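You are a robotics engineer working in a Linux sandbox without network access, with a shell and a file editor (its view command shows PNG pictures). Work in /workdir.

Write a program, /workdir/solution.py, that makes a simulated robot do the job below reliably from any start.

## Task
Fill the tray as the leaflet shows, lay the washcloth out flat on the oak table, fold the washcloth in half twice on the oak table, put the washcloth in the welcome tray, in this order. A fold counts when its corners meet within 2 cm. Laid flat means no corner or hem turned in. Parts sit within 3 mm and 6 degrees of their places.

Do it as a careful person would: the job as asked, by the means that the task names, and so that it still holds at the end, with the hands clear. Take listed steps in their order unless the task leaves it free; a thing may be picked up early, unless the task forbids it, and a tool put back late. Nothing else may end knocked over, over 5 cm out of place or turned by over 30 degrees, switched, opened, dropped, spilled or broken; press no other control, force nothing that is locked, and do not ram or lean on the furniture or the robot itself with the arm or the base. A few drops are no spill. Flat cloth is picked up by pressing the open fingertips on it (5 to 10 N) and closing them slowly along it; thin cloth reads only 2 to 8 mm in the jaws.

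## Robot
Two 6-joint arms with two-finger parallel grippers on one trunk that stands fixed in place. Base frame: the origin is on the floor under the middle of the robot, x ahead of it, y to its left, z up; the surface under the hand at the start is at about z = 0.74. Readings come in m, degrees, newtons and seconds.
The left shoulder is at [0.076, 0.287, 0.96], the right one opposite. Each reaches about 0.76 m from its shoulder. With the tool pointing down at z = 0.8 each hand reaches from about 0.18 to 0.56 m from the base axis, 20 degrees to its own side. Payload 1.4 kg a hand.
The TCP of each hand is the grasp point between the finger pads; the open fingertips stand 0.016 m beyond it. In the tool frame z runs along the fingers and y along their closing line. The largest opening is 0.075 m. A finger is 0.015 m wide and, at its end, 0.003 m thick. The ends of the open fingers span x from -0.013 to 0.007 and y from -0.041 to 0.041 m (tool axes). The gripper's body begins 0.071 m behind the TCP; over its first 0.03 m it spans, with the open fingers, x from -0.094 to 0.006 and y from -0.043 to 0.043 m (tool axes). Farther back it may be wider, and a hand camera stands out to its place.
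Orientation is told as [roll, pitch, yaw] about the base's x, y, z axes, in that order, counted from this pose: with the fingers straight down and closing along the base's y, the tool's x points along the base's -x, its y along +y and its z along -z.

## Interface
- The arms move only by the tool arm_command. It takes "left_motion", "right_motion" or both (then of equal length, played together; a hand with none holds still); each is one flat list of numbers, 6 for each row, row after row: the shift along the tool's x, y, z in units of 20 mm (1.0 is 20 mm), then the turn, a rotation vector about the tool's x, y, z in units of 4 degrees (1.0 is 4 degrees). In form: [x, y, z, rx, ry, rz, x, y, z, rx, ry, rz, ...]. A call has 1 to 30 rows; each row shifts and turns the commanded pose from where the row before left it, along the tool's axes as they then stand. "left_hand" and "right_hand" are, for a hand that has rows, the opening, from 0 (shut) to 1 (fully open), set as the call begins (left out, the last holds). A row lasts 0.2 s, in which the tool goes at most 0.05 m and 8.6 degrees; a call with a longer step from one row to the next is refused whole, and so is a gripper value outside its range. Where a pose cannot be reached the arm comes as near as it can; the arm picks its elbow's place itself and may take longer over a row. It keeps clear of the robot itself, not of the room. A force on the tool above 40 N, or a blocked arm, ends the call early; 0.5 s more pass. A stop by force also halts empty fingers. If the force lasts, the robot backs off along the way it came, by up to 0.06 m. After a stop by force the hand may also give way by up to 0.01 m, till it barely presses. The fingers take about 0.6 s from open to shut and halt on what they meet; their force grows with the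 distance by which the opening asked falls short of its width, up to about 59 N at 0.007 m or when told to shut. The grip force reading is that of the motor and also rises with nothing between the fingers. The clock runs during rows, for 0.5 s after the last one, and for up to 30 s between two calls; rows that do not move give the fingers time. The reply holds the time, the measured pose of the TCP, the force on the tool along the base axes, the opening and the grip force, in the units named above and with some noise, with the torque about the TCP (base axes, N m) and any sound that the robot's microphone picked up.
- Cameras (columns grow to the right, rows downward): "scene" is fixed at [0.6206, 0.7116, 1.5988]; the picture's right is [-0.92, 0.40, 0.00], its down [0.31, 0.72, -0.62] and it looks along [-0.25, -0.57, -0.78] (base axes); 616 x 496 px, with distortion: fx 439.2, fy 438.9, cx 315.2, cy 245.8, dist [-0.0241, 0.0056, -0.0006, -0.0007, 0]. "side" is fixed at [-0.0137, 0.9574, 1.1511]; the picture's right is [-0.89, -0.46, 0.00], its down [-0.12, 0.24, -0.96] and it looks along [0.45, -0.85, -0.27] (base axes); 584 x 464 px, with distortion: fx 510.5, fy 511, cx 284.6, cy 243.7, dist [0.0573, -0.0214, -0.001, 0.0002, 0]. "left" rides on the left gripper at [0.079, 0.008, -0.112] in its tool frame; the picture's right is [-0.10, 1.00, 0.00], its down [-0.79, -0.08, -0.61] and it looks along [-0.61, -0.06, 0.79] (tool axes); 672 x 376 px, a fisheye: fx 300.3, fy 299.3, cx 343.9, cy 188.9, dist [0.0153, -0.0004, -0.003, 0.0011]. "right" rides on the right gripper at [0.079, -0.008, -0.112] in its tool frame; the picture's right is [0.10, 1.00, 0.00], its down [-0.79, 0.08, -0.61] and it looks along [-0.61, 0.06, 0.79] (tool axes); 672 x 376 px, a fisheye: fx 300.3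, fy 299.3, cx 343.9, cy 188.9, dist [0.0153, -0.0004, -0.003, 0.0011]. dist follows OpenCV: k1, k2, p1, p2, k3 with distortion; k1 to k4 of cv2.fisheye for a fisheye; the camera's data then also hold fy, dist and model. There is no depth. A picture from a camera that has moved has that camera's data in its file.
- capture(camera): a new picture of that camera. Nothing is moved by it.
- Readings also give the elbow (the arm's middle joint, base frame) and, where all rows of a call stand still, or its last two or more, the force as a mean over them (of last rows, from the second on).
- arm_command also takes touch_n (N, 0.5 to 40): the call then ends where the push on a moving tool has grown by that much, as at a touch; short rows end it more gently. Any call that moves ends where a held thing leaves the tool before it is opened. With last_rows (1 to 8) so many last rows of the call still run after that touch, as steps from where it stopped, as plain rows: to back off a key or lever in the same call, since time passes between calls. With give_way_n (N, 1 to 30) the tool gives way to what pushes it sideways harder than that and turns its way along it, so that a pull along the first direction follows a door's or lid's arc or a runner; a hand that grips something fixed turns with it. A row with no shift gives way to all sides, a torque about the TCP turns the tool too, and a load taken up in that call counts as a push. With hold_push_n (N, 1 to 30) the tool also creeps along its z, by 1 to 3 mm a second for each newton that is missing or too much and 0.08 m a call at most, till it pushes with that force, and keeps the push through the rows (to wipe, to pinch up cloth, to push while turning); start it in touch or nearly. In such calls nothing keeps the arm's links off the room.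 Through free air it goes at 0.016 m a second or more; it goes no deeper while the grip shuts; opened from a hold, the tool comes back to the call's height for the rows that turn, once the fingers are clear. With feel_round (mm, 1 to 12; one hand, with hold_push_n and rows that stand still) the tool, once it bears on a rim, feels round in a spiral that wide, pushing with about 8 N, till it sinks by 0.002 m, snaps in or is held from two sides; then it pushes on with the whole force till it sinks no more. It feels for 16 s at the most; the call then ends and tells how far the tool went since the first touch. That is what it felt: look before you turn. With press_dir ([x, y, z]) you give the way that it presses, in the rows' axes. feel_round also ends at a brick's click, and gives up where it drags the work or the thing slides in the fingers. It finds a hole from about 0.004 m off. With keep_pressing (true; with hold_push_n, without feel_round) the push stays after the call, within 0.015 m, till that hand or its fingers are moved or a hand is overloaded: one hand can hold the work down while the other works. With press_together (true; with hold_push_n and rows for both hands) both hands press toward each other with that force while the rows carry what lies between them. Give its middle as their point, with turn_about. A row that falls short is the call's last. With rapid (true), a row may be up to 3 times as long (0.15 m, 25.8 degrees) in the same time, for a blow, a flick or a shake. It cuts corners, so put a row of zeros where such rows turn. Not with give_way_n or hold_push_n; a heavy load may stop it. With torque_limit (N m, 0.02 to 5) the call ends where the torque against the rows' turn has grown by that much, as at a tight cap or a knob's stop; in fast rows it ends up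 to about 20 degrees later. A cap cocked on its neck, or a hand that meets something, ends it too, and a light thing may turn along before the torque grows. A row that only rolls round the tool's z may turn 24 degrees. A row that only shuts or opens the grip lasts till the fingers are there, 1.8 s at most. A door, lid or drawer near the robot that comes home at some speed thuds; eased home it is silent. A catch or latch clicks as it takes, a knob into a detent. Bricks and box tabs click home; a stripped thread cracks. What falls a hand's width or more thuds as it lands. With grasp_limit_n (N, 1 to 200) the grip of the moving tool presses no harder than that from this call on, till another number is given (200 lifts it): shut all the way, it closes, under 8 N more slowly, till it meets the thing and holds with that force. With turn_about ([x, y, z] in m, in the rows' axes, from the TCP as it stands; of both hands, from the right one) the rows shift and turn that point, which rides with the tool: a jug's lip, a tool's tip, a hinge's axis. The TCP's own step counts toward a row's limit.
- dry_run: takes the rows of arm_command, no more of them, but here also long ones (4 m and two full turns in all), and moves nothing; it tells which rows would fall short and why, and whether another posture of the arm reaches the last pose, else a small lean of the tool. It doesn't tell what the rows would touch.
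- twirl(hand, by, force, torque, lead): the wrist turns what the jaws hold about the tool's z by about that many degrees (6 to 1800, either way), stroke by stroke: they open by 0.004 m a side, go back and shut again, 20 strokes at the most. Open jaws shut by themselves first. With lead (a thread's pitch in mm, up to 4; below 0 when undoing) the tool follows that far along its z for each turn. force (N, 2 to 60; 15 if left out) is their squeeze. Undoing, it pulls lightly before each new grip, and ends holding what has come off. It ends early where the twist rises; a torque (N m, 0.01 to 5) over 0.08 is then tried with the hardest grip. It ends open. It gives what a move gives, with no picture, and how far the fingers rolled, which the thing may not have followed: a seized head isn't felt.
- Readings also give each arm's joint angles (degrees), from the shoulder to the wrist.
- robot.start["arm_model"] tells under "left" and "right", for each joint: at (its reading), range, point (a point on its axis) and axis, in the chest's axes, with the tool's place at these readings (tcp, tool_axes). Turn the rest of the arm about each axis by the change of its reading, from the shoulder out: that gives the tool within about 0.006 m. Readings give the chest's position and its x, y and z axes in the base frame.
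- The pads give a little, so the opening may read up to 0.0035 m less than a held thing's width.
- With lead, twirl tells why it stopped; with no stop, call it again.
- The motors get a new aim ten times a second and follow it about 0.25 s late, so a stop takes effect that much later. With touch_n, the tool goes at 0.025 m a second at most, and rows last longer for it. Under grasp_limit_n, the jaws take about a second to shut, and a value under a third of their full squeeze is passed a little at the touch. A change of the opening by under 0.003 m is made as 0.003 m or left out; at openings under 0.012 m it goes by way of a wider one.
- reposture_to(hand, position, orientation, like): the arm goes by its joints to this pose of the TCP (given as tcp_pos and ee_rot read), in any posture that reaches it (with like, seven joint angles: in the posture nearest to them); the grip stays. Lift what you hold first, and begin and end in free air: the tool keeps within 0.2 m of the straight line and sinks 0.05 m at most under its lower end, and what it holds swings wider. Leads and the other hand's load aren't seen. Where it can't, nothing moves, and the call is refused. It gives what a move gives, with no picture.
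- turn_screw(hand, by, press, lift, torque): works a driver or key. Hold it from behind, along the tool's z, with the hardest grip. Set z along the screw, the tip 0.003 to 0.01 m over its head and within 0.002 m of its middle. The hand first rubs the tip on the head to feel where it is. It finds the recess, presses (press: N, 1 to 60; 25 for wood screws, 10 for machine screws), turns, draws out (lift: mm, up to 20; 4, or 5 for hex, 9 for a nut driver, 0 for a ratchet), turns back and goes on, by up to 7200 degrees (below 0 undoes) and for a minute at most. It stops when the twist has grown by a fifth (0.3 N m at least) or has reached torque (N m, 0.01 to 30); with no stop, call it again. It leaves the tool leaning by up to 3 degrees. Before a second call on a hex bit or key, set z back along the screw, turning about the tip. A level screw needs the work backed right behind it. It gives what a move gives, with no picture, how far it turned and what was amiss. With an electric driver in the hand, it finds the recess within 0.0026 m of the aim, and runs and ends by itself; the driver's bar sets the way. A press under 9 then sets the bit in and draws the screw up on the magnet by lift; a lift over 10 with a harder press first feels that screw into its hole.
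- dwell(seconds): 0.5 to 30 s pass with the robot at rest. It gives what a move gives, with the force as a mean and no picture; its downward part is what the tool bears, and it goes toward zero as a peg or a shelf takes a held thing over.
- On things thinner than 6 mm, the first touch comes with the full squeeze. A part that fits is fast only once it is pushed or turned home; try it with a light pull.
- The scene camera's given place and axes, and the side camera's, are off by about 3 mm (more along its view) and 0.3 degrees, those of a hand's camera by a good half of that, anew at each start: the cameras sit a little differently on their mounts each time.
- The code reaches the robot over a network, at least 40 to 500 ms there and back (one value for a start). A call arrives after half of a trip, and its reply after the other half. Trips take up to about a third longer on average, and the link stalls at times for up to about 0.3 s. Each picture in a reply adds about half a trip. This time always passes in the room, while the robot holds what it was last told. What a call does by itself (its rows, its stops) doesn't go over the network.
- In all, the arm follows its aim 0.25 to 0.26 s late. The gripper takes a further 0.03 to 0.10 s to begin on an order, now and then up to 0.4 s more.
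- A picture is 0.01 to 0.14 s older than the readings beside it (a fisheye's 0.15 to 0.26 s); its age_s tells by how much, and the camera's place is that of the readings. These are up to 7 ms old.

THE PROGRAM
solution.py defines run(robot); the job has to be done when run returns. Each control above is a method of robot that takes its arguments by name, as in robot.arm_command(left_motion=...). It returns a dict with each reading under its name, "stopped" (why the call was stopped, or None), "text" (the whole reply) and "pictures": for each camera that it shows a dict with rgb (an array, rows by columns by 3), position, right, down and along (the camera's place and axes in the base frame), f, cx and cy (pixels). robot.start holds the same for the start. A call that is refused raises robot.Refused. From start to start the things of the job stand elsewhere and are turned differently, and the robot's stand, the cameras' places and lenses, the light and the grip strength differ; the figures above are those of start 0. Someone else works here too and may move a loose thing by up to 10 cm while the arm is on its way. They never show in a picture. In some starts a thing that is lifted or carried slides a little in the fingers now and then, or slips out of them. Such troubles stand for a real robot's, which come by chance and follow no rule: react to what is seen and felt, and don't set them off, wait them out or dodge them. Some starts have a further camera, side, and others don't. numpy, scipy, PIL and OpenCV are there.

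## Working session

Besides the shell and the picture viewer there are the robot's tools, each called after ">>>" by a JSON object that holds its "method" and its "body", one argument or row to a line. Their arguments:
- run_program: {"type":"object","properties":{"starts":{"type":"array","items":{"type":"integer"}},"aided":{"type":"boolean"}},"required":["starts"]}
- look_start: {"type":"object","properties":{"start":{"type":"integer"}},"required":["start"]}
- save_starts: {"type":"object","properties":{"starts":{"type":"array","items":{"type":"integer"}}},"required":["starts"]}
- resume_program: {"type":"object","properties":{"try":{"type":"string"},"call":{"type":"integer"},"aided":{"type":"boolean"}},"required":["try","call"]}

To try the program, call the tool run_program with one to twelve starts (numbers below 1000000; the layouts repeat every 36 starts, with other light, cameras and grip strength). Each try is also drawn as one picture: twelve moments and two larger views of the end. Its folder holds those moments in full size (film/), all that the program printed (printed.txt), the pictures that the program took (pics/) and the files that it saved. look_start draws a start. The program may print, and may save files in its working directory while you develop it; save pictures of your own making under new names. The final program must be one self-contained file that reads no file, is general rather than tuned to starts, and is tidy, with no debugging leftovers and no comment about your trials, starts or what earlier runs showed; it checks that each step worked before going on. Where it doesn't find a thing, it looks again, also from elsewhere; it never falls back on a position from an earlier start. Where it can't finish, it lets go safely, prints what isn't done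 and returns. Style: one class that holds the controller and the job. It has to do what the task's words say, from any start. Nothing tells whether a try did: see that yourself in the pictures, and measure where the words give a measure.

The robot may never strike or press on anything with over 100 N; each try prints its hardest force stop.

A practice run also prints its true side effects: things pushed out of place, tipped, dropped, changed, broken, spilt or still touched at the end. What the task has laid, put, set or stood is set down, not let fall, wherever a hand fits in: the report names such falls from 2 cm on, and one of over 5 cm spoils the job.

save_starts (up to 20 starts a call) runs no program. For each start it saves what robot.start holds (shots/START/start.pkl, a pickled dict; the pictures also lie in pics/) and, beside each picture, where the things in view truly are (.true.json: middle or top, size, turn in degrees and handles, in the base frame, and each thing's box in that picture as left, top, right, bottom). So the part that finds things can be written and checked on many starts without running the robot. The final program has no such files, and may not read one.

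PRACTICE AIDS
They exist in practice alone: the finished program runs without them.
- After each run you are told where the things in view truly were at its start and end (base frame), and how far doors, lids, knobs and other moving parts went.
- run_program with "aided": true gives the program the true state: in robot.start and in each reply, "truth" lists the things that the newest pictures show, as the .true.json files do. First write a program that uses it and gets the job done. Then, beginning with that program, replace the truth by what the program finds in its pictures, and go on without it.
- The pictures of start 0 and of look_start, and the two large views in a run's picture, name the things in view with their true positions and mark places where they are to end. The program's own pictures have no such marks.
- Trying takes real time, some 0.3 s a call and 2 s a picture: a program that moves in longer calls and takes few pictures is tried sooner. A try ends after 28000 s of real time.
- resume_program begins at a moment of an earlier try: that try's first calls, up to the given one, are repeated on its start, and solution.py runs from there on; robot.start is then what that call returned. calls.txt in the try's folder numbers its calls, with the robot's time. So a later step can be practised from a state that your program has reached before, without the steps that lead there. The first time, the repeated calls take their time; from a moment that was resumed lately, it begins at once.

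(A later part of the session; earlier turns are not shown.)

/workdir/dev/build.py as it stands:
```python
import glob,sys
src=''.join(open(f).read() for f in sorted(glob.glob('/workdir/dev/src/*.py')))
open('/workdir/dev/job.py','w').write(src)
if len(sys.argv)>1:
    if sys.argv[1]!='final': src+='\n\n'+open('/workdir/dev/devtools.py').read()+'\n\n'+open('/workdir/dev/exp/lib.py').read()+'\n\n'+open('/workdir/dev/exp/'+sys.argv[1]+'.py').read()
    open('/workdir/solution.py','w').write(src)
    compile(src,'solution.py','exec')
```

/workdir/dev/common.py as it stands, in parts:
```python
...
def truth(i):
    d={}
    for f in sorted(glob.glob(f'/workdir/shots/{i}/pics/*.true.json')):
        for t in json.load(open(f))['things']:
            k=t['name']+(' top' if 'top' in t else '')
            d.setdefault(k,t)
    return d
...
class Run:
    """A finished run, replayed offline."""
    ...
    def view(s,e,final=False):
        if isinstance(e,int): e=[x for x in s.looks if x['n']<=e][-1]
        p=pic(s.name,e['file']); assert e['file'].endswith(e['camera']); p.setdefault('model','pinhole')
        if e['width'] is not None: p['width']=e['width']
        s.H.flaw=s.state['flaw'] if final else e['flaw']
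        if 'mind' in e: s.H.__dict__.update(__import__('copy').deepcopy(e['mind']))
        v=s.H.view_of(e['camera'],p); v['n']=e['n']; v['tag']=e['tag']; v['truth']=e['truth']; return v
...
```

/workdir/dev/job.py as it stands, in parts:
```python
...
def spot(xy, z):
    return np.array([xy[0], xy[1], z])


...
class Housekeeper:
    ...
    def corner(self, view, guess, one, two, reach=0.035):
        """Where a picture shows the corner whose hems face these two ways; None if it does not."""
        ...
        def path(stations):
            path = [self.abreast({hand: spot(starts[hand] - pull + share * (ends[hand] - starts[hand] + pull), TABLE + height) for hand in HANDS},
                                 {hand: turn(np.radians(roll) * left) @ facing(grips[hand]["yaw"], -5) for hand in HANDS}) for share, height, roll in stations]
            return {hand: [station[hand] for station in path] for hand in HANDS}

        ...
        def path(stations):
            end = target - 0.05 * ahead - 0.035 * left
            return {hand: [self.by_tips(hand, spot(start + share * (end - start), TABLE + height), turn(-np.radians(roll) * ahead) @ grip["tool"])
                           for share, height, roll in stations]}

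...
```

```bash
cd /workdir/dev; sed -n 290,560p src/g_parts.py
```

```text
        name, (place, tool) = self.load["name"], views[0]["tool"]
        found, axes = self.load_pose(place, tool)

        def fit(drop, shift, swing, slide, reaches):
            leeway = np.kron(np.eye(2), tool) * [shift, 0.0007, shift, swing / 2, swing, swing / 2]
            leeway[:3, 3:] = np.cross(leeway[3:, 3:].T, found + axes @ PARTS[name]["balls"][:, :3].mean(0) - place).T
            return self.fit_part(views, name, found - drop * UP, axes, np.c_[leeway, [0, 0, slide, 0, 0, 0]], reaches)

        if len(views) > 1:
            return fit(0, 0.004, 0.05, 0.005, (8, 6, 4, 2.5, 2))
        firm = fit(0, 0.001, 0.015, 0.001, (6, 4, 2.5, 2))
        slid = max((fit(drop, 0.001, 0.05, 0.005, (16, 10, 6, 4, 2.5, 2)) for drop in (0, 0.008, 0.016, -0.008)), key=lambda trial: trial[2])
        return slid if slid[2] > firm[2] + 0.1 else firm

    def check_load(self, *views):
        """Correct the part's pose in the jaws, in which it may have slid."""
        load, (place, tool) = self.load, views[0]["tool"]
        found, axes, match = self.fit_load(views)
        if match < FAIR / len(views) or self.width(load["hand"]) < load["width"] / 2:
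            raise RuntimeError(f"the {load['name']} has slipped")
        load["place"], load["axes"] = (found - place) @ tool, tool.T @ axes

    def tool_for(self, place, axes, tool):
        """The tool pose near these tool axes that gives the held part this pose; a round part keeps its spin."""
        held = tool @ self.load["axes"]
        if PARTS[self.load["name"]]["square"]:
            tool = axes @ self.load["axes"].T
        else:
            tool = turn(np.cross(held[:, 2], axes[:, 2])) @ tool
        return place - tool @ self.load["place"], tool

    def carry(self, hand, place, tool, watch=True):
        """Bring the held part over a pose of the tool, and see that it is still in the jaws."""
        self.travel(hand, self.joints_for(hand, *self.clear_pose(hand, place, tool, below=self.hang())), step=0.03, below=self.hang())
        view = self.look(hand)
        if watch:
            self.check_load(view)
        return view

    def release(self, opening=0.0):
        """Open the jaws a little and take the hand away from what it held."""
        hand, name, width = self.load["hand"], self.load["name"], self.width(self.load["hand"])
        place, tool = self.pose(hand)
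        self.note(name, *self.load_pose(place, tool))
        self.load = None
        self.busy.discard(hand)
        self.steer(hand, [(place + 0.3 * (self.goal(hand)[0] - place), tool)])
        self.hold_still([hand], 1, max(opening, width + 2 * RELEASE + 0.001))
        self.steer(hand, [(self.goal(hand)[0] + 0.045 * self.retreat(tool), tool)], 0.012)
        view = self.look(hand)
        self.rise(hand)
        return view

    def rise(self, hand):
        """Take an empty hand above the clutter."""
        if self.room(hand, self.joints(hand), skip=["arm"]) < 0.005:
            place, tool = self.goal(hand)
            self.steer(hand, [self.clear_pose(hand, place - 0.03 * UP, tool)])

    def withdraw(self, hands=HANDS):
        """Take empty hands above the clutter, by way of a step aside if they are in each other's way."""
        for hand in hands:
            for _ in range(3):
                try:
                    self.rise(hand)
                    break
                except RuntimeError:
                    place, tool = self.goal(hand)
                    place = place + [0.015 * np.sign(0.4 - place[0]), -0.03 * self.arm[hand]["side"], 0.015]
                    self.move(hand, place, self.eased(hand, place, tool))

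    def set_down(self, plan, watch=True):
        """Stand or lay the held part on a level face."""
        hand, name = plan["hand"], plan["name"]
        self.carry(hand, *self.tool_for(plan["place"], plan["axes"], plan["then"]), watch)
        place, tool = self.tool_for(plan["place"], plan["axes"], plan["then"])
        self.steer(hand, [(place + 0.03 * UP, tool), (place + 0.015 * UP, tool), (place + 0.006 * UP, tool)], 0.025)
        self.sink(hand, self.pose(hand)[0][2] - place[2] + 0.002)
        view = self.release()
        self.note(name, spot(self.things[name]["place"], plan["place"][2]), plan["axes"])
        self.track(view, name)

    def mouth(self, view, name):
        """Where a picture shows the opening of a part's seat; None if it does not."""
        point = self.tray_points(spot(PARTS[name]["seat"], PARTS[name]["rim"]))
        if name == "flower":
            _, shift, depth = self.mark(view, "vase", *self.seat("vase"), 2.5 / size(point - view["place"]))
            return self.on_level(view, self.project(view, point) + shift, point[2]) if depth > MARKED else None
        fit = self.fit_to_tray(view, 1)
        return None if fit is None else self.on_level(view, self.project(fit, point), point[2])

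    def line_up(self, helped):
        """Measure the held part against the opening under it, if helped also from the side; returns that opening."""
        hand, name = self.load["hand"], self.load["name"]
        view = self.look(hand)
        self.check_load(view)
        self.track_tray(view, spot(PARTS[name]["seat"], TRAY_TOP))
        mouth = self.mouth(view, name)
        if mouth is None:
            raise RuntimeError(f"the place of the {name} is not to be seen")
        side = helped and self.observe([OTHER[hand]], self.patch(mouth, 0.04, mouth[2] + 0.005), 0.2, 52, [view], 1.2)
        seen = self.mouth(side, name) if side else None
        if seen is not None:
            self.check_load(self.look(hand), dict(side, place=side["place"] + mouth - seen))
        return mouth

    def home_in(self, hand, place, tool, point):
        """Come down to a pose, always from the same side so that the joints' friction repeats, until a point of the tool is there."""
        aside = 0.005 * toward(heading(place - self.arm[hand]["base"]) - 90 * self.arm[hand]["side"])
        aim = place - 0.001 * UP
        for _ in range(5):
            self.steer(hand, [(aim + 0.012 * UP + aside, tool), (aim + 0.005 * UP, tool), (aim, tool)], 0.02)
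            there, axes = self.pose(hand)
            miss = place + tool @ point - there - axes @ point
            self.say("   miss", miss * 1000)
            if size(miss[:2]) < 0.0008 and abs(miss[2]) < 0.003:
                return
            aim = aim + miss

    def sink(self, hand, depth):
        place, tool = self.goal(hand)
        self.steer(hand, [(place - depth * UP, tool)], 0.005)

    def insert(self, plan):
        """Lower the held part into its seat and let go; a part that lands on the rim is lifted and lined up anew."""
        hand, name = plan["hand"], plan["name"]
        seat = np.array(PARTS[name]["seat"])
        rim, flip = spot(seat, PARTS[name]["rim"]), (plan["place"][2] - TABLE - seat[2]) * UP
        spin = turn([0, 0, -self.tray[2]]) @ plan["axes"]

        def tool_at(point):
            return self.tool_for(point + flip, turn([0, 0, self.tray[2]]) @ spin, plan["then"])

        for _ in range(3):
            known = self.tray
            if not self.track_tray(self.carry(hand, *tool_at(self.tray_points(seat))), rim, 2):
                self.refind_tray()
            if size(self.tray[:2] - known[:2]) < 0.012:
                break
        mouth = self.tray_points(rim)
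        for attempt, nearer in enumerate((1, 1.5, 3, -1, 0.5, 4.5)):
            self.steer(hand, [tool_at(mouth + 0.015 * UP)], 0.02)
            mouth = self.line_up(attempt > 0 or name in ("vase", "flower"))
            place, tool = tool_at(mouth + 0.004 * UP)
            place += nearer * (0.0005 if name == "flower" else 0.001) * unit(spot(tool[:, 0], 0))
            self.home_in(hand, place, tool, self.load["place"])
            self.sink(hand, self.pose(hand)[0][2] - place[2] + min(0.015, 0.005 + rim[2] - seat[2]))
            found, axes, match = self.fit_load([self.look(hand)])
            miss = found - flip - mouth
            self.say("insert", name, attempt, "at", miss * 1000, np.degrees(np.arccos(abs(axes[2, 2]))), match)
            if miss[2] < -0.0045 and size(miss[:2]) < 0.006 and abs(axes[2, 2]) > 0.98:
                break
            self.sink(hand, -0.02)
            self.check_load(self.look(hand))
        else:
            raise RuntimeError(f"the {name} does not go into its place")
        bottom = tool_at(self.tray_points(seat))[0][2]
        for _ in range(2):
            if self.pose(hand)[0][2] > bottom + 0.001:
                self.sink(hand, self.pose(hand)[0][2] - bottom + 0.002)
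        self.say("left", self.pose(hand)[0][2] - bottom)
        return self.release(plan["opening"] - 0.004 if name == "flower" else 0)

    def inspect_seat(self, name, view=None):
        """Look for a part in or on its seat, upright or cocked, from two sides unless a given picture shows it home."""
        place, axes = self.seat(name)
        if view is not None:
            self.note(name, *self.fit_part([view], name, place, axes, self.resting(name, axes, 0.001, 0.003), (14, 8, 4, 2.5, 2))[:2])
            if name != "flower" and self.sits(name) and self.shows([view], name, **self.things[name]):
                return True
            self.note(name, place, axes)
        views = []
        for slant in (55, 25):
            views.append(self.observe(HANDS, self.patch(place, 0.05, TABLE + 0.05), 0.2, slant, views, 1.0))
            views = [self.fit_to_tray(view, 1) or view for view in views if view is not None]
        mouth = spot(place, TABLE + PARTS[name]["rim"])
        starts = [(place, axes), (mouth, axes)] + [
            (place if name == "flower" else mouth - 0.004 * UP, turn(lean * toward(way)) @ axes)
            for lean in ((0.1,) if name == "flower" else (0.25, 0.5)) for way in range(0, 360, 45)]
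        trials = [self.fit_part(views, name, *start, self.resting(name, axes, 0.002, 0.004), (14, 8, 4, 2.5, 2)) for start in starts]
        found = max(trials, key=lambda trial: trial[2] + 0.05 * (trial is trials[0]))
        self.say("inspect", name, found[2], (found[0] - place) * 1000, np.degrees(np.arccos(found[1][2, 2])))
        self.things.pop(name, None)
        if self.shows(views, name, *found[:2]):
            self.note(name, *found[:2])
        return name in self.things

    def shows(self, views, name, place, axes, **_):
        """Whether pictures bear out a pose of a part."""
        if name == "vase" and max((self.mark(view, name, place, axes, 4)[2] for view in views), default=0) < MARKED:
            return False
        return self.fit_part(views, name, place, axes, self.resting(name, axes) / 10, (2,))[2] > FAIR

    def sits(self, name):
        """Whether a part was last seen in its seat."""
        place, axes = self.seat(name)
        thing = self.things[name]
        off = self.middle(name) - place - axes @ PARTS[name]["balls"][:, :3].mean(0)
        return size(off[:2]) < 0.004 and abs(off[2]) < 0.005 and abs(thing["axes"][2, 2]) > np.cos(np.radians(5))

    def recover(self):
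        """After a mishap: put back whatever is still held, and take the hands clear of the table."""
        if self.load:
            hand, origin = self.load["hand"], self.load["origin"]
            self.clues = [self.pose(hand)[0], origin["place"]]
            if self.width(hand) > max(self.load["width"] / 2, 0.001):
                try:
                    self.sink(hand, -np.clip(TABLE + CLUTTER + self.hang() - self.goal(hand)[0][2], 0, None))
                    self.set_down(origin, watch=False)
                except RuntimeError:
                    if self.load:
                        place, axes = self.load_pose(*self.goal(hand))
                        height = (place + PARTS[self.load["name"]]["mesh"] @ axes.T)[..., 2].min() - self.floor(place)
                        self.move(hand, self.goal(hand)[0] - max(height - 0.002, 0.001) * UP, step=0.008)
                        self.release()
        self.load = None
        self.busy.clear()
        self.withdraw()

    def choose(self, name, earlier=()):
        """The next plan for a part: to its seat if that is easy once the earlier parts are seated, else to the bay."""
        things = dict(self.things)
        for other in earlier:
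            self.note(other, *self.seat(other))
        direct = self.plan_to_seat(name)
        self.things = things
        if direct is not None and direct["cost"] < (5 if self.floor(self.middle(name)) > TABLE else 2.5):
            return direct
        return self.plan_to_bay(name) or direct

    def fill(self, name, earlier=()):
        """Get a part into its seat; while earlier parts are to come first, only to where they will not be in its way."""
        lost = name not in self.things
        for _ in range(self.patience):
            try:
                if lost:
                    self.search(name)
                if self.sits(name):
                    self.seated.append(name)
                    return self.note(name, *self.seat(name))
                plan = self.choose(name, earlier)
                if earlier and (plan is None or plan["final"]):
                    return
                if plan is None:
                    self.say("no plan", name)
                    break
                self.say("plan", name, plan["final"], plan["hand"], plan["cost"], "pitch", np.degrees(np.arcsin(plan["then"][2, 0])), "yaw", heading(-plan["then"][:, 0]))
                lost = not self.take(plan)
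                if not lost and not plan["final"]:
                    self.set_down(plan)
                elif not lost:
                    lost = not self.inspect_seat(name, self.insert(plan))
                    self.clues = [self.seat(name)[0]] * lost
            except RuntimeError as trouble:
                self.say(trouble)
                self.recover()
                lost = True
        if not earlier:
            raise RuntimeError(f"the {name} is not in its place")

    def fill_tray(self):
        order = [name for name in PARTS if "seat" in PARTS[name]]
        for k in range(len(order) - 1, 0, -1):
            self.fill(order[k], order[:k])
        for name in order:
            self.fill(name)
```

```bash
cd /workdir/dev; cat t58.py; cat fs1.py; cat fs2.py; cat exp/v7.py; cat go.sh; cat common.py
```

```text
import sys
from common import *
import job as jb
rows=[]
for d in sorted(sum([glob.glob(f'/workdir/runs/{a}_*') for a in sys.argv[1].split(',')],[])):
    R=Run(os.path.basename(d)); H=R.H; L=R.log
    reps=[e for e in L if 'report' in e]
    def tip(n,h):
        e=[e for e in L if e['n']<n and 'pose' in e][-1]; p,Rr=e['pose'][h]; return p+.016*Rr[:,2],e['reply'][h+'_gripper_width']
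    for k,e in enumerate(reps):
        if e['report']=='short' and e['tag']=='fold1' and k+2<len(reps) and reps[k+1]['report']=='over':
            F=reps[k-2]['corners']
            a=np.arctan2(*(F-F.mean(0))[:,[1,0]].T); o=np.argsort((a-np.pi/2)%(2*np.pi)); F=F[o]
            ah=jb.unit(jb.spot(F[2]+F[3]-F[0]-F[1],0)); le=np.cross(jb.UP,ah)
            B,O,E=(reps[k+i]['corners'][o] for i in range(3))
            for h,n,fa,out in (('left',0,3,le),('right',1,2,-le)):
                r=[]
                for rep,S in ((e,B),(reps[k+1],O)):
                    v=R.view([x for x in R.looks if x['n']<rep['n'] and x['camera']==h][-1])
                    c=jb.spot(S[fa]-.008*out,.744); f=H.hem(v,c,ah,.025)
                    b=H.hem(v,jb.spot(c-.148*ah-.012*out,.749),-ah,.035)
                    t,w=tip(rep['n'],h)
                    r+=[np.nan if f is None else f*1000,np.nan if b is None else 148+b*1000,(t-S[fa])@ah*1000,(t[2]-.74)*1000]
                rows.append(r+[w*1000,h=='right',(E[n]-E[fa])@ah*1000])
                print(f'{R.name[9:]:>3}',h[0],' '.join('%5.0f'%x for x in r),'%4.1f'%(w*1000),'%4.0f'%rows[-1][-1])
A=np.array(rows,float); A=A[np.isfinite(A).all(1)]
def fit(name,*cols):
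    X=np.c_[(np.ones(len(A)),)+tuple(c-c.mean() for c in cols)]; c=np.linalg.lstsq(X,A[:,-1],rcond=None)[0]; print(name,c,[round(x.mean(),1) for x in cols],'sd %.1f of %.1f'%(np.sqrt(((A[:,-1]-X@c)**2).sum()/(len(A)-X.shape[1])),A[:,-1].std()),len(A))
adv=A[:,6]-A[:,2]
fit('B',A[:,0]+A[:,1],adv); fit('B side',A[:,0]+A[:,1],adv,A[:,9]); fit('B sep',A[:,0],A[:,1],adv,A[:,9]); fit('B w',A[:,0]+A[:,1],A[:,6],A[:,9],A[:,8]); fit('w',A[:,6],A[:,9],A[:,8])
fit('C',A[:,4]+A[:,5]); fit('C side',A[:,4]+A[:,5],A[:,9]); fit('C sep',A[:,4],A[:,5],A[:,9])
import sys
from common import *
import job as jb
rows={'left':[],'right':[]}
f=lambda v:'%3.0f %3.0f'%tuple(v[:2]); g=lambda v:'%3.0f %3.0f %2.0f'%tuple(v)
print('       pinch tip-corner | held corner-tip w | found-true | over tip-bottom z roll | over corner-tip | final corner-tip | bottom moved | miss')
for d in sorted(sum([glob.glob(f'/workdir/runs/{a}_*') for a in sys.argv[1].split(',')],[])):
    if not os.path.exists(d+'/log.pkl'): continue
    R=Run(os.path.basename(d)); H=R.H; L=R.log
    reps=[e for e in L if 'report' in e and e['report']!='short']
    def tip(n,h):
        e=[e for e in L if e['n']<n and 'pose' in e][-1]; p,Rr=e['pose'][h]; return p+.016*Rr[:,2],Rr,e['reply'][h+'_gripper_width']
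    for k,e in enumerate(reps):
        if e['tag']=='fold1' and e['report']=='pinched' and k+2<len(reps) and reps[k+1]['report']=='over':
            F=reps[k-1]['corners']; a=np.arctan2(*(F-F.mean(0))[:,[1,0]].T); o=np.argsort((a-np.pi/2)%(2*np.pi))
            F=F[o]; ah=jb.unit(jb.spot(F[2]+F[3]-F[0]-F[1],0)); M=np.array([ah,np.cross(jb.UP,ah),jb.UP])*1000
            P,O,E=(reps[k+i]['corners'][o] for i in range(3))
            founds=[x['found'] for x in L if e['n']<x['n']<reps[k+1]['n'] and 'found' in x]
            for h,n,fa,fo in (('left',0,3,founds[0]),('right',1,2,founds[1])):
                t0=tip(e['n']-1,h)[0]; t1,_,w=tip(e['n'],h); t2,R2,w2=tip(reps[k+1]['n'],h)
                r=[M@(t0-F[n]),M@(P[n]-t1),M@(fo-O[fa]) if fo is not None else np.full(3,np.nan),M@(t2-O[fa]),M@(O[n]-t2),M@(E[n]-t2),M@(E[fa]-O[fa]),M@(E[n]-E[fa])]
                rows[h].append((R.name.split('start')[1],r,w*1000,np.degrees(np.arcsin(-R2[0,2]))))
for h in rows:
    for n,r,w,ro in rows[h]: print(h[0],f'{n:>3}',g(r[0]),'|',g(r[1]),'%.1f'%w,'|',f(r[2]),'|',g(r[3]),'%3.0f'%ro,'|',g(r[4]),'|',f(r[5]),'|',f(r[6]),'|',g(r[7]))
    A=np.array([r for _,r,_,_ in rows[h]])
    for nm,fn in (('mean',np.nanmean),('sd',np.nanstd)): print(nm,' | '.join(f(x) for x in fn(A,0)))
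import sys
from common import *
import job as jb
rows=[]
f=lambda v:'%3.0f %3.0f'%tuple(v[:2]); g=lambda v:'%3.0f %3.0f %2.0f'%tuple(v)
print('   NR-FR | tip-FR(flat) | held FR-tip  NR-tip w | found-FL | over tip-FL roll pitch | final FR-tip NR-tip | FL moved | FR-FL NR-FL NL-FL')
for d in sorted(sum([glob.glob(f'/workdir/runs/{a}_*') for a in sys.argv[1].split(',')],[])):
    if not os.path.exists(d+'/log.pkl'): continue
    R=Run(os.path.basename(d)); H=R.H; L=R.log
    reps=[e for e in L if 'report' in e and e['report']!='short']
    def tip(n,h='left'):
        e=[e for e in L if e['n']<n and 'pose' in e][-1]; p,Rr=e['pose'][h]; return p+.016*Rr[:,2],Rr,e['reply'][h+'_gripper_width']
    for k,e in enumerate(reps):
        if e['tag']=='fold2' and e['report']=='pinched' and k+2<len(reps) and reps[k+1]['report']=='over':
            F=reps[k-1]['corners']; o=np.argsort(F[:,1]); o=np.r_[o[:2][np.argsort(F[o[:2],2])],o[2:][np.argsort(F[o[2:],2])]]
            F=F[o]; le=jb.unit(jb.spot(F[2]-F[0],0)); M=np.array([np.cross(le,jb.UP),le,jb.UP])*1000
            P,O,E=(reps[k+i]['corners'][o] for i in range(3))
            fo=[x['found'] for x in L if e['n']<x['n']<reps[k+1]['n'] and 'found' in x][0]
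            t0=tip(e['n']-1)[0]; t1,_,w=tip(e['n']); t2,R2,w2=tip(reps[k+1]['n'])
            r=[M@x for x in (F[1]-F[0],t0-F[0],P[0]-t1,P[1]-t1,fo-O[2] if fo is not None else np.full(3,np.nan),t2-O[2],E[0]-t2,E[1]-t2,E[2]-O[2],E[0]-E[2],E[1]-E[2],E[3]-E[2])]
            rows.append(r)
            print(f"{R.name.split('start')[1]:>3}",f(r[0]),'|',g(r[1]),'|',g(r[2]),g(r[3]),'%.1f'%(w*1000),'|',f(r[4]),'|',g(r[5]),'%3.0f %3.0f'%tuple(np.degrees(np.arcsin(R2[1::-1,2]))),'|',f(r[6]),f(r[7]),'|',f(r[8]),'|',f(r[9]),',',f(r[10]),',',f(r[11]))
A=np.array(rows)
for nm,fn in (('mean',np.nanmean),('sd',np.nanstd)): print(nm,' | '.join(f(x) for x in fn(A,0)))
def tip(H, h):
    p, R = H.pose(h); return p + TIP * R[:, 2]

mm = lambda v: (np.array(v) * 1000).round().astype(int)

def stack(H, what, T=None):
    K = H.corners()[H.order]
    print(what, *mm((K[:3] - K[3])[:, :2]), "z", mm(K[:, 2] - TABLE), "max", mm(size(K[:, None, :2] - K[:, :2]).max()), "at", mm(K[3, :2]),
          "open", H.spy.truth["washcloth"]["lies_open"], "w", mm(H.width("left")), mm(H.width("right")))

def experiment(H):
    H.order = ORDER
    outline = H.see_cloth(H.patch((0.43, H.site[1] + 0.07), 0.1), 0.012)
    stack(H, "folded"); H.report("fold2", outline)
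    H.tag = "stow"
    trial(H, outline, *VARIANT)
    outline = H.see_cloth(H.patch(H.tray_points([BAY[0], 0, 0]), 0.11), 0.018)
    b = H.box(outline); stack(H, "stowed"); H.report("stowed", outline)
    print("box", mm(H.tray_local(b[0])[:2] - (BAY[0], 0)), round(heading(b[1])), mm(b[3:]) * 2, round(enclosed(outline) / b[3] / b[4] / 4, 2))

def trial(H, outline, roll, inner, outer, height, legs, hand="right"):
    middle, ahead, left, depth, length = H.box(outline)
    wide = inner + outer
    point = middle - (length - (inner - outer) / 2) * left + 0.012 * UP
    grip = next(g for g in H.pinches(hand, point, heading(left), wide) if abs(g["yaw"]) < 90)
    flat = grip["tool"]
    grip["tool"] = turn(np.radians(roll) * ahead) @ flat
    beyond = H.hem(H.hover({hand: grip}, wide)[hand], point - (inner - outer) / 2 * left, -left, 0.02)
    point = grip["point"] = point - beyond * left
    H.pinch({hand: grip}, height)
    stack(H, "held"); H.look(hand)
    bay = H.tray_points([BAY[0], 0, BAY_FLOOR])
    frame = turn([0, 0, H.tray[2]])
    first = (point - bay) @ frame
    flat = turn(-np.radians(heading(ahead)) * UP) @ flat
    for leg in legs:
        H.haul({hand: [H.by_tips(hand, bay + frame @ [s * first[0], y + sy * first[1], z], turn(np.radians(yaw) * UP) @ frame @ turn([np.radians(r), 0, 0]) @ flat) for s, sy, y, z, yaw, r in leg]}, 0.015)
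        stack(H, f"leg {np.degrees(np.arcsin(H.pose(hand)[1][2, :2])).round()}"); H.look(hand)
    H.let_go([hand], 0.06)
#!/bin/bash
# go.sh EXP RUN CALL "python assignments"
cd /workdir/dev; python3 build.py $1; printf '\nRESUME = ("%s", %s)\n%s\n' "$2" "$3" "$4" >> /workdir/solution.py
import pickle, json, numpy as np, cv2, glob, os
def start(i): return pickle.load(open(f'/workdir/shots/{i}/start.pkl','rb'))
def truth(i):
    d={}
    for f in sorted(glob.glob(f'/workdir/shots/{i}/pics/*.true.json')):
        for t in json.load(open(f))['things']:
            k=t['name']+(' top' if 'top' in t else '')
            d.setdefault(k,t)
    return d
def save(name,rgb): cv2.imwrite('/workdir/v/'+name,cv2.cvtColor(np.ascontiguousarray(rgb).astype(np.uint8),cv2.COLOR_RGB2BGR))
def grid(ims,cols):
    h=max(i.shape[0] for i in ims); w=max(i.shape[1] for i in ims)
    rows=(len(ims)+cols-1)//cols
    g=np.zeros((rows*h,cols*w,3),np.uint8)
    for k,i in enumerate(ims):
        if i.ndim==2: i=np.dstack([i]*3)
        g[k//cols*h:k//cols*h+i.shape[0],k%cols*w:k%cols*w+i.shape[1]]=i
    return g
def label(im,s,p=(4,16)):
    im=np.ascontiguousarray(im).copy()
    cv2.putText(im,str(s),p,cv2.FONT_HERSHEY_SIMPLEX,0.55,(0,0,0),3);cv2.putText(im,str(s),p,cv2.FONT_HERSHEY_SIMPLEX,0.55,(255,255,0),1);return im
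def pic(run,name):
    b=f'/workdir/runs/{run}/pics/{name}'
    d=json.load(open(b+'.json'))
    for k in ('position','right','down','along','dist'): d[k]=np.array(d[k],float)
    d['rgb']=cv2.cvtColor(cv2.imread(b+'.png'),cv2.COLOR_BGR2RGB)
    return d
def picnames(run,cam=''):
    return sorted(os.path.basename(f)[:-4] for f in glob.glob(f'/workdir/runs/{run}/pics/*{cam}.png'))
class Fake:
    def __init__(s,st): s.start=st
def job(i):
    import job as jb
    return jb.Housekeeper(Fake(start(i)))
np.set_printoptions(linewidth=200,suppress=True,precision=3)
class Run:
    """A finished run, replayed offline."""
    def __init__(s,name):
        import job as jb
        if not os.path.isdir(f'/workdir/runs/{name}'): name=os.path.basename(sorted(glob.glob(f'/workdir/runs/{name}*'))[-1])
        s.name=name; d=pickle.load(open(f'/workdir/runs/{name}/log.pkl','rb')); s.log=d['log']; s.state=d['state']
        s.H=jb.Housekeeper(Fake(d['start'])); s.H.__dict__.update({k:v for k,v in d['state'].items() if k in ('flaw','tray','things','sightings','arm','mount','backdrop')})
        caps=[e for e in s.log if e['kind']=='capture']
        names=sorted(picnames(name),key=lambda n:int(n.split('_')[0]))
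        for e,n in zip(caps[::-1],names[::-1]): e['file']=n
        s.looks=[e for e in caps if 'camera' in e]
        T=[t for t in d['start'].get('truth') or [] if t['name']=='welcome tray' and 'top' in t]
        s.true_tray=np.array(T[0]['top'][:2])+[.047,0] if T else None
    def own(s,p,tray=None):
        if s.true_tray is None: s.true_tray=np.array(truth(int(s.name.split('start')[1].split('_')[0])%36)['welcome tray top']['top'][:2])+[.047,0]
        return s.H.tray_points(np.array(p,float)-[*s.true_tray,.74],tray)
    def view(s,e,final=False):
        if isinstance(e,int): e=[x for x in s.looks if x['n']<=e][-1]
        p=pic(s.name,e['file']); assert e['file'].endswith(e['camera']); p.setdefault('model','pinhole')
        if e['width'] is not None: p['width']=e['width']
        s.H.flaw=s.state['flaw'] if final else e['flaw']
        if 'mind' in e: s.H.__dict__.update(__import__('copy').deepcopy(e['mind']))
        v=s.H.view_of(e['camera'],p); v['n']=e['n']; v['tag']=e['tag']; v['truth']=e['truth']; return v
    def views(s,f=lambda e:True,final=False): return [s.view(e,final) for e in s.looks if f(e)]
def mark(H,v,pts,col=(255,255,0),im=None,r=3,k=1):
    im=v['rgb'].copy() if im is None else im
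    for p in H.project(v,np.array(pts,float).reshape(-1,3)): cv2.circle(im,(int((p[0]+.5)*k),int((p[1]+.5)*k)),r,col,1)
    return im
def ortho(H,v,c,half,cell,z=0.742):
    g=H.level_grid((c[0]-half,c[1]-half),(c[0]+half-1e-9,c[1]+half-1e-9),z,cell)[::-1,::-1]
    px=H.project(v,g); im=H.sample(v['rgb'],px)*np.where(H.sample(v['free'],px)>.99,1,.3)[...,None]
    return np.ascontiguousarray(im.clip(0,255).astype(np.uint8))
def opix(p,c,half,cell): return (int((c[1]+half-p[1])/cell),int((c[0]+half-p[0])/cell))
```

```bash
cd /workdir/dev; python3 build.py; python3 fs1.py 039 | tail -34; python3 fs2.py 039; python3 t58.py 039 | tail -9
```

```text
       pinch tip-corner | held corner-tip w | found-true | over tip-bottom z roll | over corner-tip | final corner-tip | bottom moved | miss
l   0  16 -17 -2 |  -3  12 -0 2.4 |  -1   4 | -29 -11 13  17 |  -6  11 -3 |  24  14 |  -2   2 |  -3   1 15
l   1  17 -20 -3 |   1  17  1 3.7 |  -2   2 | -29 -11 11  13 |  -0  15 -3 |  32  14 |   1  -0 |   2   3 17
l  12  13 -18 -2 |  -3  13  3 3.2 |   1   2 | -25  -9 16  18 |  -3  12 -0 |  29  11 |   0   0 |   4   2 11
l  16  18 -21 -6 |  -4  15 -2 2.6 |   0   1 | -23 -14 14  15 |  -3  17 16 |  20  14 |  -1  -0 |  -2   1 13
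l  17   8 -23 -5 |  -9  14  4 3.4 |  -1  -1 | -28 -14 14  18 |  -9  12 -0 |  27  16 |   0   0 |  -1   2 12
l  19  18 -24 -9 | -16  20 -1 4.6 |  -1   0 | -32 -11 16  17 | -20  12 -4 |  39  18 |  -1   1 |   8   6 14
l  23  24 -20  0 |  -2  16 -1 5.3 |   4   3 | -31  -9 16  14 |  -1  11 -5 |  29  10 |   0   0 |  -2   1 15
l  24  12 -16 -3 |  -1   6 -10 2.0 |  -4  -1 | -26  -9 14  14 |   4   4 -5 |  24  -1 |   0   0 |  -2 -10 11
l  28  11 -17 -1 |   3  16 -3 5.0 |  -7   2 | -41  -9 17  15 |   4  15 -4 |  40  12 |  -2   1 |   1   2 15
l  33  17 -17 -8 |   0  18 -2 5.1 |  -1   0 | -34 -11 15  15 |  -1  16 -2 |  32  12 |   1  -1 |  -2   2 13
l  34   9 -14 -4 |   1  14  0 3.7 |  -1   3 | -26  -9 21  17 |   1  12 -2 |  29  14 |   0   0 |   2   5 13
mean  15 -19 |  -3  15 |  -1   1 | -29 -11 |  -3  12 |  30  12 |  -0   0 |   0   1
sd   4   3 |   5   3 |   3   2 |   5   2 |   7   3 |   6   5 |   1   1 |   3   4
r   0  19  16 -3 |  -1 -15 -3 3.6 |  -2  -8 | -37  19 12   2 |  -3 -11 -7 |  34 -15 |   1  -1 |  -4   5  9
r   1  11  20 -5 |  -5 -20 -1 3.0 |   2   1 | -23  27 16   5 |  -6 -19 -1 |  27 -19 |   0   0 |   4   8 13
r  12  17  16 -3 |  -2 -10  6 3.5 |   4  -0 | -28  25 15   2 |  -4  -9  2 |  31 -17 |   0   0 |   3   7 12
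r  16  14  20 -4 |   1  -3 12 3.6 |   4   1 | -27  28 15   9 |   1  -7  8 |  30 -19 |   0   0 |   3   9  8
r  17  15  21  1 |   1 -18 -2 5.2 |   3   1 | -32  27 17   1 |   2 -18 -3 |  39 -12 |   0   1 |   7  14  9
r  19  16  18  1 |  -0 -16 -3 2.4 |   4   2 | -25  29  8   2 |  -1 -14  1 |  12 -10 |  -2   0 | -11  19  6
r  23   9  16 -1 |   2  -7 11 2.4 |   0  -2 | -27  25 16   5 |   4  -8  9 |  21 -18 |   0   0 |  -5   7  8
r  24  11  17 -4 |   2 -13  7 2.4 |  -2   1 | -30  22 12   2 |   0 -12  1 |  14 -15 |  -1   0 | -15   7 10
r  28  22  19 -0 |  -7 -20 -1 4.0 |  -0   0 | -25  27 16  13 |  -5 -19 -4 |  30 -20 |   0   0 |   5   7  9
r  33  18  19 -2 |  -0 -10 11 3.5 |   9   1 | -21  23 11   6 |   1 -12  6 |  25 -18 |   2   0 |   2   5 15
r  34  19  23 -3 |  -2 -15 13 3.7 |   2   2 | -25  28 17   9 |   1 -14  9 |  37 -19 |  -1   0 |  12  10 15
mean  16  19 |  -1 -13 |   2   0 | -27  25 |  -1 -13 |  27 -17 |  -0   0 |   0   9
sd   4   2 |   3   5 |   3   3 |   4   3 |   3   4 |   8   3 |   1   0 |   8   4
   NR-FR | tip-FR(flat) | held FR-tip  NR-tip w | found-FL | over tip-FL roll pitch | final FR-tip NR-tip | FL moved | FR-FL NR-FL NL-FL
  0  -3   5 | -50  26 -1 |  38 -23 -1  40 -16 12 6.8 |  10   4 | -43 -30 16 -42  13 |  50  23  42  34 |   1  -0 |   5  -8 ,  -3   4 ,   0   1
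  1   4   8 | -42  26  1 |  35 -11 -1  33 -16 18 7.4 |  18   4 | -31 -31 18 -40  24 |  41  22  42  39 |   0   0 |   9  -9 ,  11   8 ,   6   3
 12   3   7 | -39  20  2 |  37 -24 -12  43 -13  5 2.9 |   9   2 | -40 -30 22 -44   3 |  67 -204  42  13 |   0   0 |  28 -234 ,   3 -17 ,   4   2
 16   3   9 | -38  18  1 |  30 -23 -9  40 -11 11 4.3 |   2   8 | -47 -29 21 -42  19 |  47   3  42  19 |   0   0 |   0 -26 ,  -4 -10 ,  -3   2
 17   7  13 | -42  22 -0 |  46 -18 -10  42 -13  6 3.0 |   4   5 | -47 -31 20 -42  14 |  83 -186  44  19 |   0   0 |  37 -217 ,  -3 -12 ,   0   2
 19 -11  18 | -51  25 -6 |  38 -25  3  34  -0 21 5.3 |  15   5 | -34 -25 23 -43  10 |  52  21  38  25 |   0   0 |  18  -5 ,   4  -0 ,   9   6
 23  -5   7 | -51  26  3 |  40 -25 -10  39 -13 17 7.3 |  16   4 | -36 -31 22 -41  24 |  48  23  38  32 |  -4   8 |  16 -16 ,   6  -7 ,  -1   1
 24 -15   7 | -58  27 -3 |  47 -23  6  33 -13 21 7.1 |  10  -3 | -42 -36 21 -42  14 |  56  20  40  35 |   0   0 |  14 -16 ,  -2  -1 ,   0  -9
 28   5   7 | -35  23  2 |  15 -23  2  35 -10  7 5.0 |  14   5 | -34 -31 23 -39  28 |  31  19  38  34 |   0   0 |  -3 -12 ,   4   2 ,   2   3
 33   2   5 | -36  24  4 |  24 -21 -8  36  -1  5 5.5 |   8   6 | -40 -28 23 -43  14 |  44  15  46  27 |   0   0 |   4 -13 ,   6  -1 ,  -1   2
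 34  12  10 | -23  32  3 |  15 -11 -7  30  -6 23 5.1 |  22  11 | -23 -26 27 -32  39 |  19  22  32  34 |   0   0 |  -4  -4 ,   9   9 ,   5   5
mean  -0   9 | -42  24 |  33 -21 |  37 -10 |  12   5 | -38 -30 |  49 -20 |  40  28 |  -0   1 |  11 -51 |   3  -2 |   2   2
sd   8   4 |   9   3 |  10   5 |   4   5 |   6   3 |   7   3 |  16  83 |   4   8 |   1   2 |  12  83 |   5   8 |   4   4
 34 r     4   143   -39    31     3   143   -25    20  3.7   12
B [ 0.27  -0.603  0.431] [np.float64(148.6), np.float64(12.5)] sd 4.5 of 5.9 22
B side [ 0.27  -0.654  0.313  1.754] [np.float64(148.6), np.float64(12.5), np.float64(0.5)] sd 4.5 of 5.9 22
B sep [ 0.27  -1.517 -0.772  0.049  3.404] [np.float64(1.6), np.float64(147.0), np.float64(12.5), np.float64(0.5)] sd 4.5 of 5.9 22
B w [ 0.27  -0.585  0.347  2.241  3.688] [np.float64(148.6), np.float64(-28.3), np.float64(0.5), np.float64(3.4)] sd 3.6 of 5.9 22
w [ 0.27   0.761 -0.572  5.015] [np.float64(-28.3), np.float64(0.5), np.float64(3.4)] sd 4.9 of 5.9 22
C [ 0.27 -0.61] [np.float64(148.2)] sd 5.2 of 5.9 22
C side [ 0.27  -0.811  4.033] [np.float64(148.2), np.float64(0.5)] sd 5.0 of 5.9 22
C sep [ 0.27  -1.11  -0.825  4.355] [np.float64(1.4), np.float64(146.8), np.float64(0.5)] sd 5.1 of 5.9 22
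```

```bash
cd /workdir/dev; cat > t60.py <<'E'
import sys
from common import *
import job as jb
rows=[]
for d in sorted(sum([glob.glob(f'/workdir/runs/{a}_*') for a in sys.argv[1].split(',')],[])):
    if not os.path.exists(d+'/log.pkl'): continue
    R=Run(os.path.basename(d)); H=R.H; L=R.log
    reps=[e for e in L if 'report' in e and e['report']!='short']
    for k,e in enumerate(reps):
        if e['tag']=='fold2' and e['report']=='pinched' and k+2<len(reps) and reps[k+1]['report']=='over' and 'outline' in reps[k-1]:
            F=reps[k-1]['corners']; o=np.argsort(F[:,1]); o=np.r_[o[:2][np.argsort(F[o[:2],2])],o[2:][np.argsort(F[o[2:],2])]]
            O=reps[k+1]['corners'][o]; out=reps[k-1]['outline']
            mid,ah,le,dep,ln=H.box(out); M=np.array([ah,le])*1000
            T=(O[2]+O[3])/2
            box=mid+dep*ah+ln*le
            near=out[out@le>(out@le).max()-0.045]
            loc=(near@ah).max()-T@ah
            lk=[x for x in L if e['n']<x['n']<reps[k+1]['n'] and 'found' in x][0]
            v=R.view(lk); r=[*(M@(box-T)),loc*1000]
            for z in (.006,.012,.016):
                f=H.corner(v,jb.spot(box,.74+z),ah,le); r+=[np.nan]*2 if f is None else list(M@(f-T))
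            rows.append(r); print(R.name,' '.join('%4.0f'%x for x in r))
A=np.array(rows); print(np.nanmean(A,0).round(1)); print(np.nanstd(A,0).round(1))
E
python3 t60.py 039
```

```text
039_start0    2    7    2   11    4    5    2    1    1
039_start1    5    7    5   15    3    7   -0    2   -1
039_start12    7   15    7    7    1    2   -0   -1   -0
039_start16    4   17   -1    4    7   -3    5   -8    4
039_start17    5   22    2    4    4   -2    3   -5    2
039_start19    7   11    6   11    3    6    2    2    1
039_start23    7   11    1   17    5    9    3    3    2
039_start24    1   12    1   10    1    4    0    0   -1
039_start28    1   14    1   14    3    5    1   -1   -1
039_start33   -2   14   -6    9    6    2    4   -1    3
039_start34   -0   16   -0   21    8   11    5    4    3
[ 3.3 13.1  1.6 11.1  4.   4.1  2.1 -0.4  1.1]
[3.  4.1 3.4 5.  2.1 4.1 1.7 3.4 1.6]
```

```bash
cd /workdir/dev; cat > t61.py <<'E'
from common import *
for i in range(36):
    T=truth(i)
    t=np.array(T['welcome tray top']['top'][:2])+[.047,0]
    f=lambda n:('%4.0f %4.0f'%tuple((np.array(T[n]['centre'][:2])-t)*1000)) if n in T else '    --   '
    c=T.get('washcloth',{})
    C=np.array(c.get('own_corners',[[0,0,0]]))[:,:2]-t
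    print(f'{i:2d} tray %.3f %.3f'%tuple(t),'| block',f('flower block'),'%4.0f'%T.get('flower block',{}).get('yaw',0),'| flower',f('tiare flower'),'%3.0f'%T.get('tiare flower',{}).get('tilt',-1),'| cloth',f('washcloth'),(C.min(0)*1000).round(),(C.max(0)*1000).round())
print(sorted(truth(0)))
E
python3 t61.py
```

```text
 0 tray 0.380 -0.175 | block  195  230  -90 | flower  200   63  75 | cloth   -7  324 [-125.  172.] [ 47. 420.]
 1 tray 0.480 -0.225 | block     --       0 | flower  195  360  75 | cloth  -31  245 [-66. 175.] [ 93. 338.]
 2 tray 0.380 -0.325 | block  195  230  -90 | flower  242  132  75 | cloth   -4  309 [-131.  212.] [112. 401.]
 3 tray 0.380 -0.275 | block  150  224  -88 | flower  109  286  75 | cloth  -72  286 [-191.  206.] [ 57. 378.]
 4 tray 0.380 -0.175 | block  195  230  -90 | flower   68  280  75 | cloth  -50  342 [-169.  216.] [ 24. 433.]
 5 tray 0.480 -0.275 | block     --       0 | flower   70  411  75 | cloth  -51  320 [-178.  223.] [ 66. 412.]
 6 tray 0.430 -0.225 | block  195  230  -90 | flower   50  258  75 | cloth   -5  262 [-123.  178.] [111. 345.]
 7 tray 0.380 -0.325 | block  195  230  -90 | flower  147  421  75 | cloth  -67  325 [-161.  272.] [  9. 419.]
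 8 tray 0.380 -0.275 | block  195  230  -90 | flower  128  254  75 | cloth  -68  264 [-188.  138.] [ -3. 360.]
 9 tray 0.380 -0.225 | block  195  230  -90 | flower  151  186  75 | cloth  -45  316 [-164.  243.] [ 68. 397.]
10 tray 0.380 -0.275 | block  171  241 -126 | flower  195  203  75 | cloth  -54  263 [-180.  170.] [ 61. 353.]
11 tray 0.380 -0.225 | block  195  230  -90 | flower  206   80  75 | cloth  -56  257 [-130.  146.] [ 17. 344.]
12 tray 0.430 -0.125 | block     --       0 | flower  177  180  75 | cloth   -9  303 [-131.  204.] [104. 400.]
13 tray 0.380 -0.225 | block  195  230  -90 | flower  180  362  75 | cloth  -78  268 [-202.  182.] [ -7. 365.]
14 tray 0.380 -0.125 | block  195  230  -90 | flower  110  279  75 | cloth  -94  269 [-210.  189.] [ 18. 352.]
15 tray 0.380 -0.325 | block  195  230  -90 | flower  199   10  75 | cloth  -83  284 [-198.  173.] [ 12. 380.]
16 tray 0.430 -0.225 | block  195  230  -90 | flower  219   62  75 | cloth   40  257 [-20. 170.] [153. 342.]
17 tray 0.380 -0.175 | block  195  230  -90 | flower  160  176  75 | cloth  -70  277 [-195.  183.] [ 55. 374.]
18 tray 0.430 -0.275 | block  195  230  -90 | flower  200  -10  75 | cloth  -59  285 [-187.  145.] [-16. 381.]
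19 tray 0.380 -0.175 | block  195  230  -90 | flower  116  160  75 | cloth   -1  354 [-73. 246.] [ 67. 440.]
20 tray 0.430 -0.175 | block  195  230  -90 | flower   95  394  75 | cloth  -37  293 [-167.  219.] [ 91. 384.]
21 tray 0.380 -0.175 | block   88  310  -72 | flower  127  319  75 | cloth   -6  349 [-83. 239.] [ 62. 435.]
22 tray 0.480 -0.225 | block     --       0 | flower  207  -36  75 | cloth  -39  361 [-156.  272.] [ 72. 444.]
23 tray 0.430 -0.275 | block  195  230  -90 | flower  177    2  75 | cloth  -21  327 [-138.  275.] [ 19. 424.]
24 tray 0.480 -0.175 | block     --       0 | flower  201   13  75 | cloth  -10  320 [-81. 204.] [ 56. 410.]
25 tray 0.380 -0.275 | block  195  230  -90 | flower  137  341  75 | cloth  -54  255 [-176.  108.] [-10. 348.]
26 tray 0.430 -0.225 | block  195  230  -90 | flower  172  325  75 | cloth   13  354 [-50. 286.] [132. 439.]
27 tray 0.430 -0.175 | block  195  230  -90 | flower  -65  145  75 | cloth   -9  335 [-118.  280.] [ 37. 429.]
28 tray 0.480 -0.275 | block     --       0 | flower  212  264  75 | cloth  -63  245 [-176.  138.] [ 50. 335.]
29 tray 0.430 -0.225 | block  195  230  -90 | flower  140  335  75 | cloth  -92  306 [-196.  249.] [-56. 404.]
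30 tray 0.430 -0.225 | block  155  286  -71 | flower  213  268  75 | cloth  -32  238 [-144.  165.] [ 19. 334.]
31 tray 0.480 -0.275 | block     --       0 | flower  220   75  75 | cloth  -80  296 [-139.  196.] [ 26. 384.]
32 tray 0.380 -0.175 | block  138  229  -74 | flower  111  231   0 | cloth  -73  266 [-185.  137.] [  1. 367.]
33 tray 0.430 -0.175 | block  195  230  -90 | flower  197  146  75 | cloth  -32  243 [-91. 156.] [ 83. 327.]
34 tray 0.430 -0.275 | block  195  230  -90 | flower  217   25  75 | cloth  -81  333 [-147.  221.] [ -9. 422.]
35 tray 0.430 -0.225 | block     --       0 | flower  321  305  75 | cloth  -16  351 [-143.  231.] [100. 447.]
['bath salts flask', 'bud vase', 'flower block', 'guest soap', 'lotion flask', 'monoi flask', 'oak table top', 'tiare flower', 'washcloth', 'welcome tray', 'welcome tray top']
```

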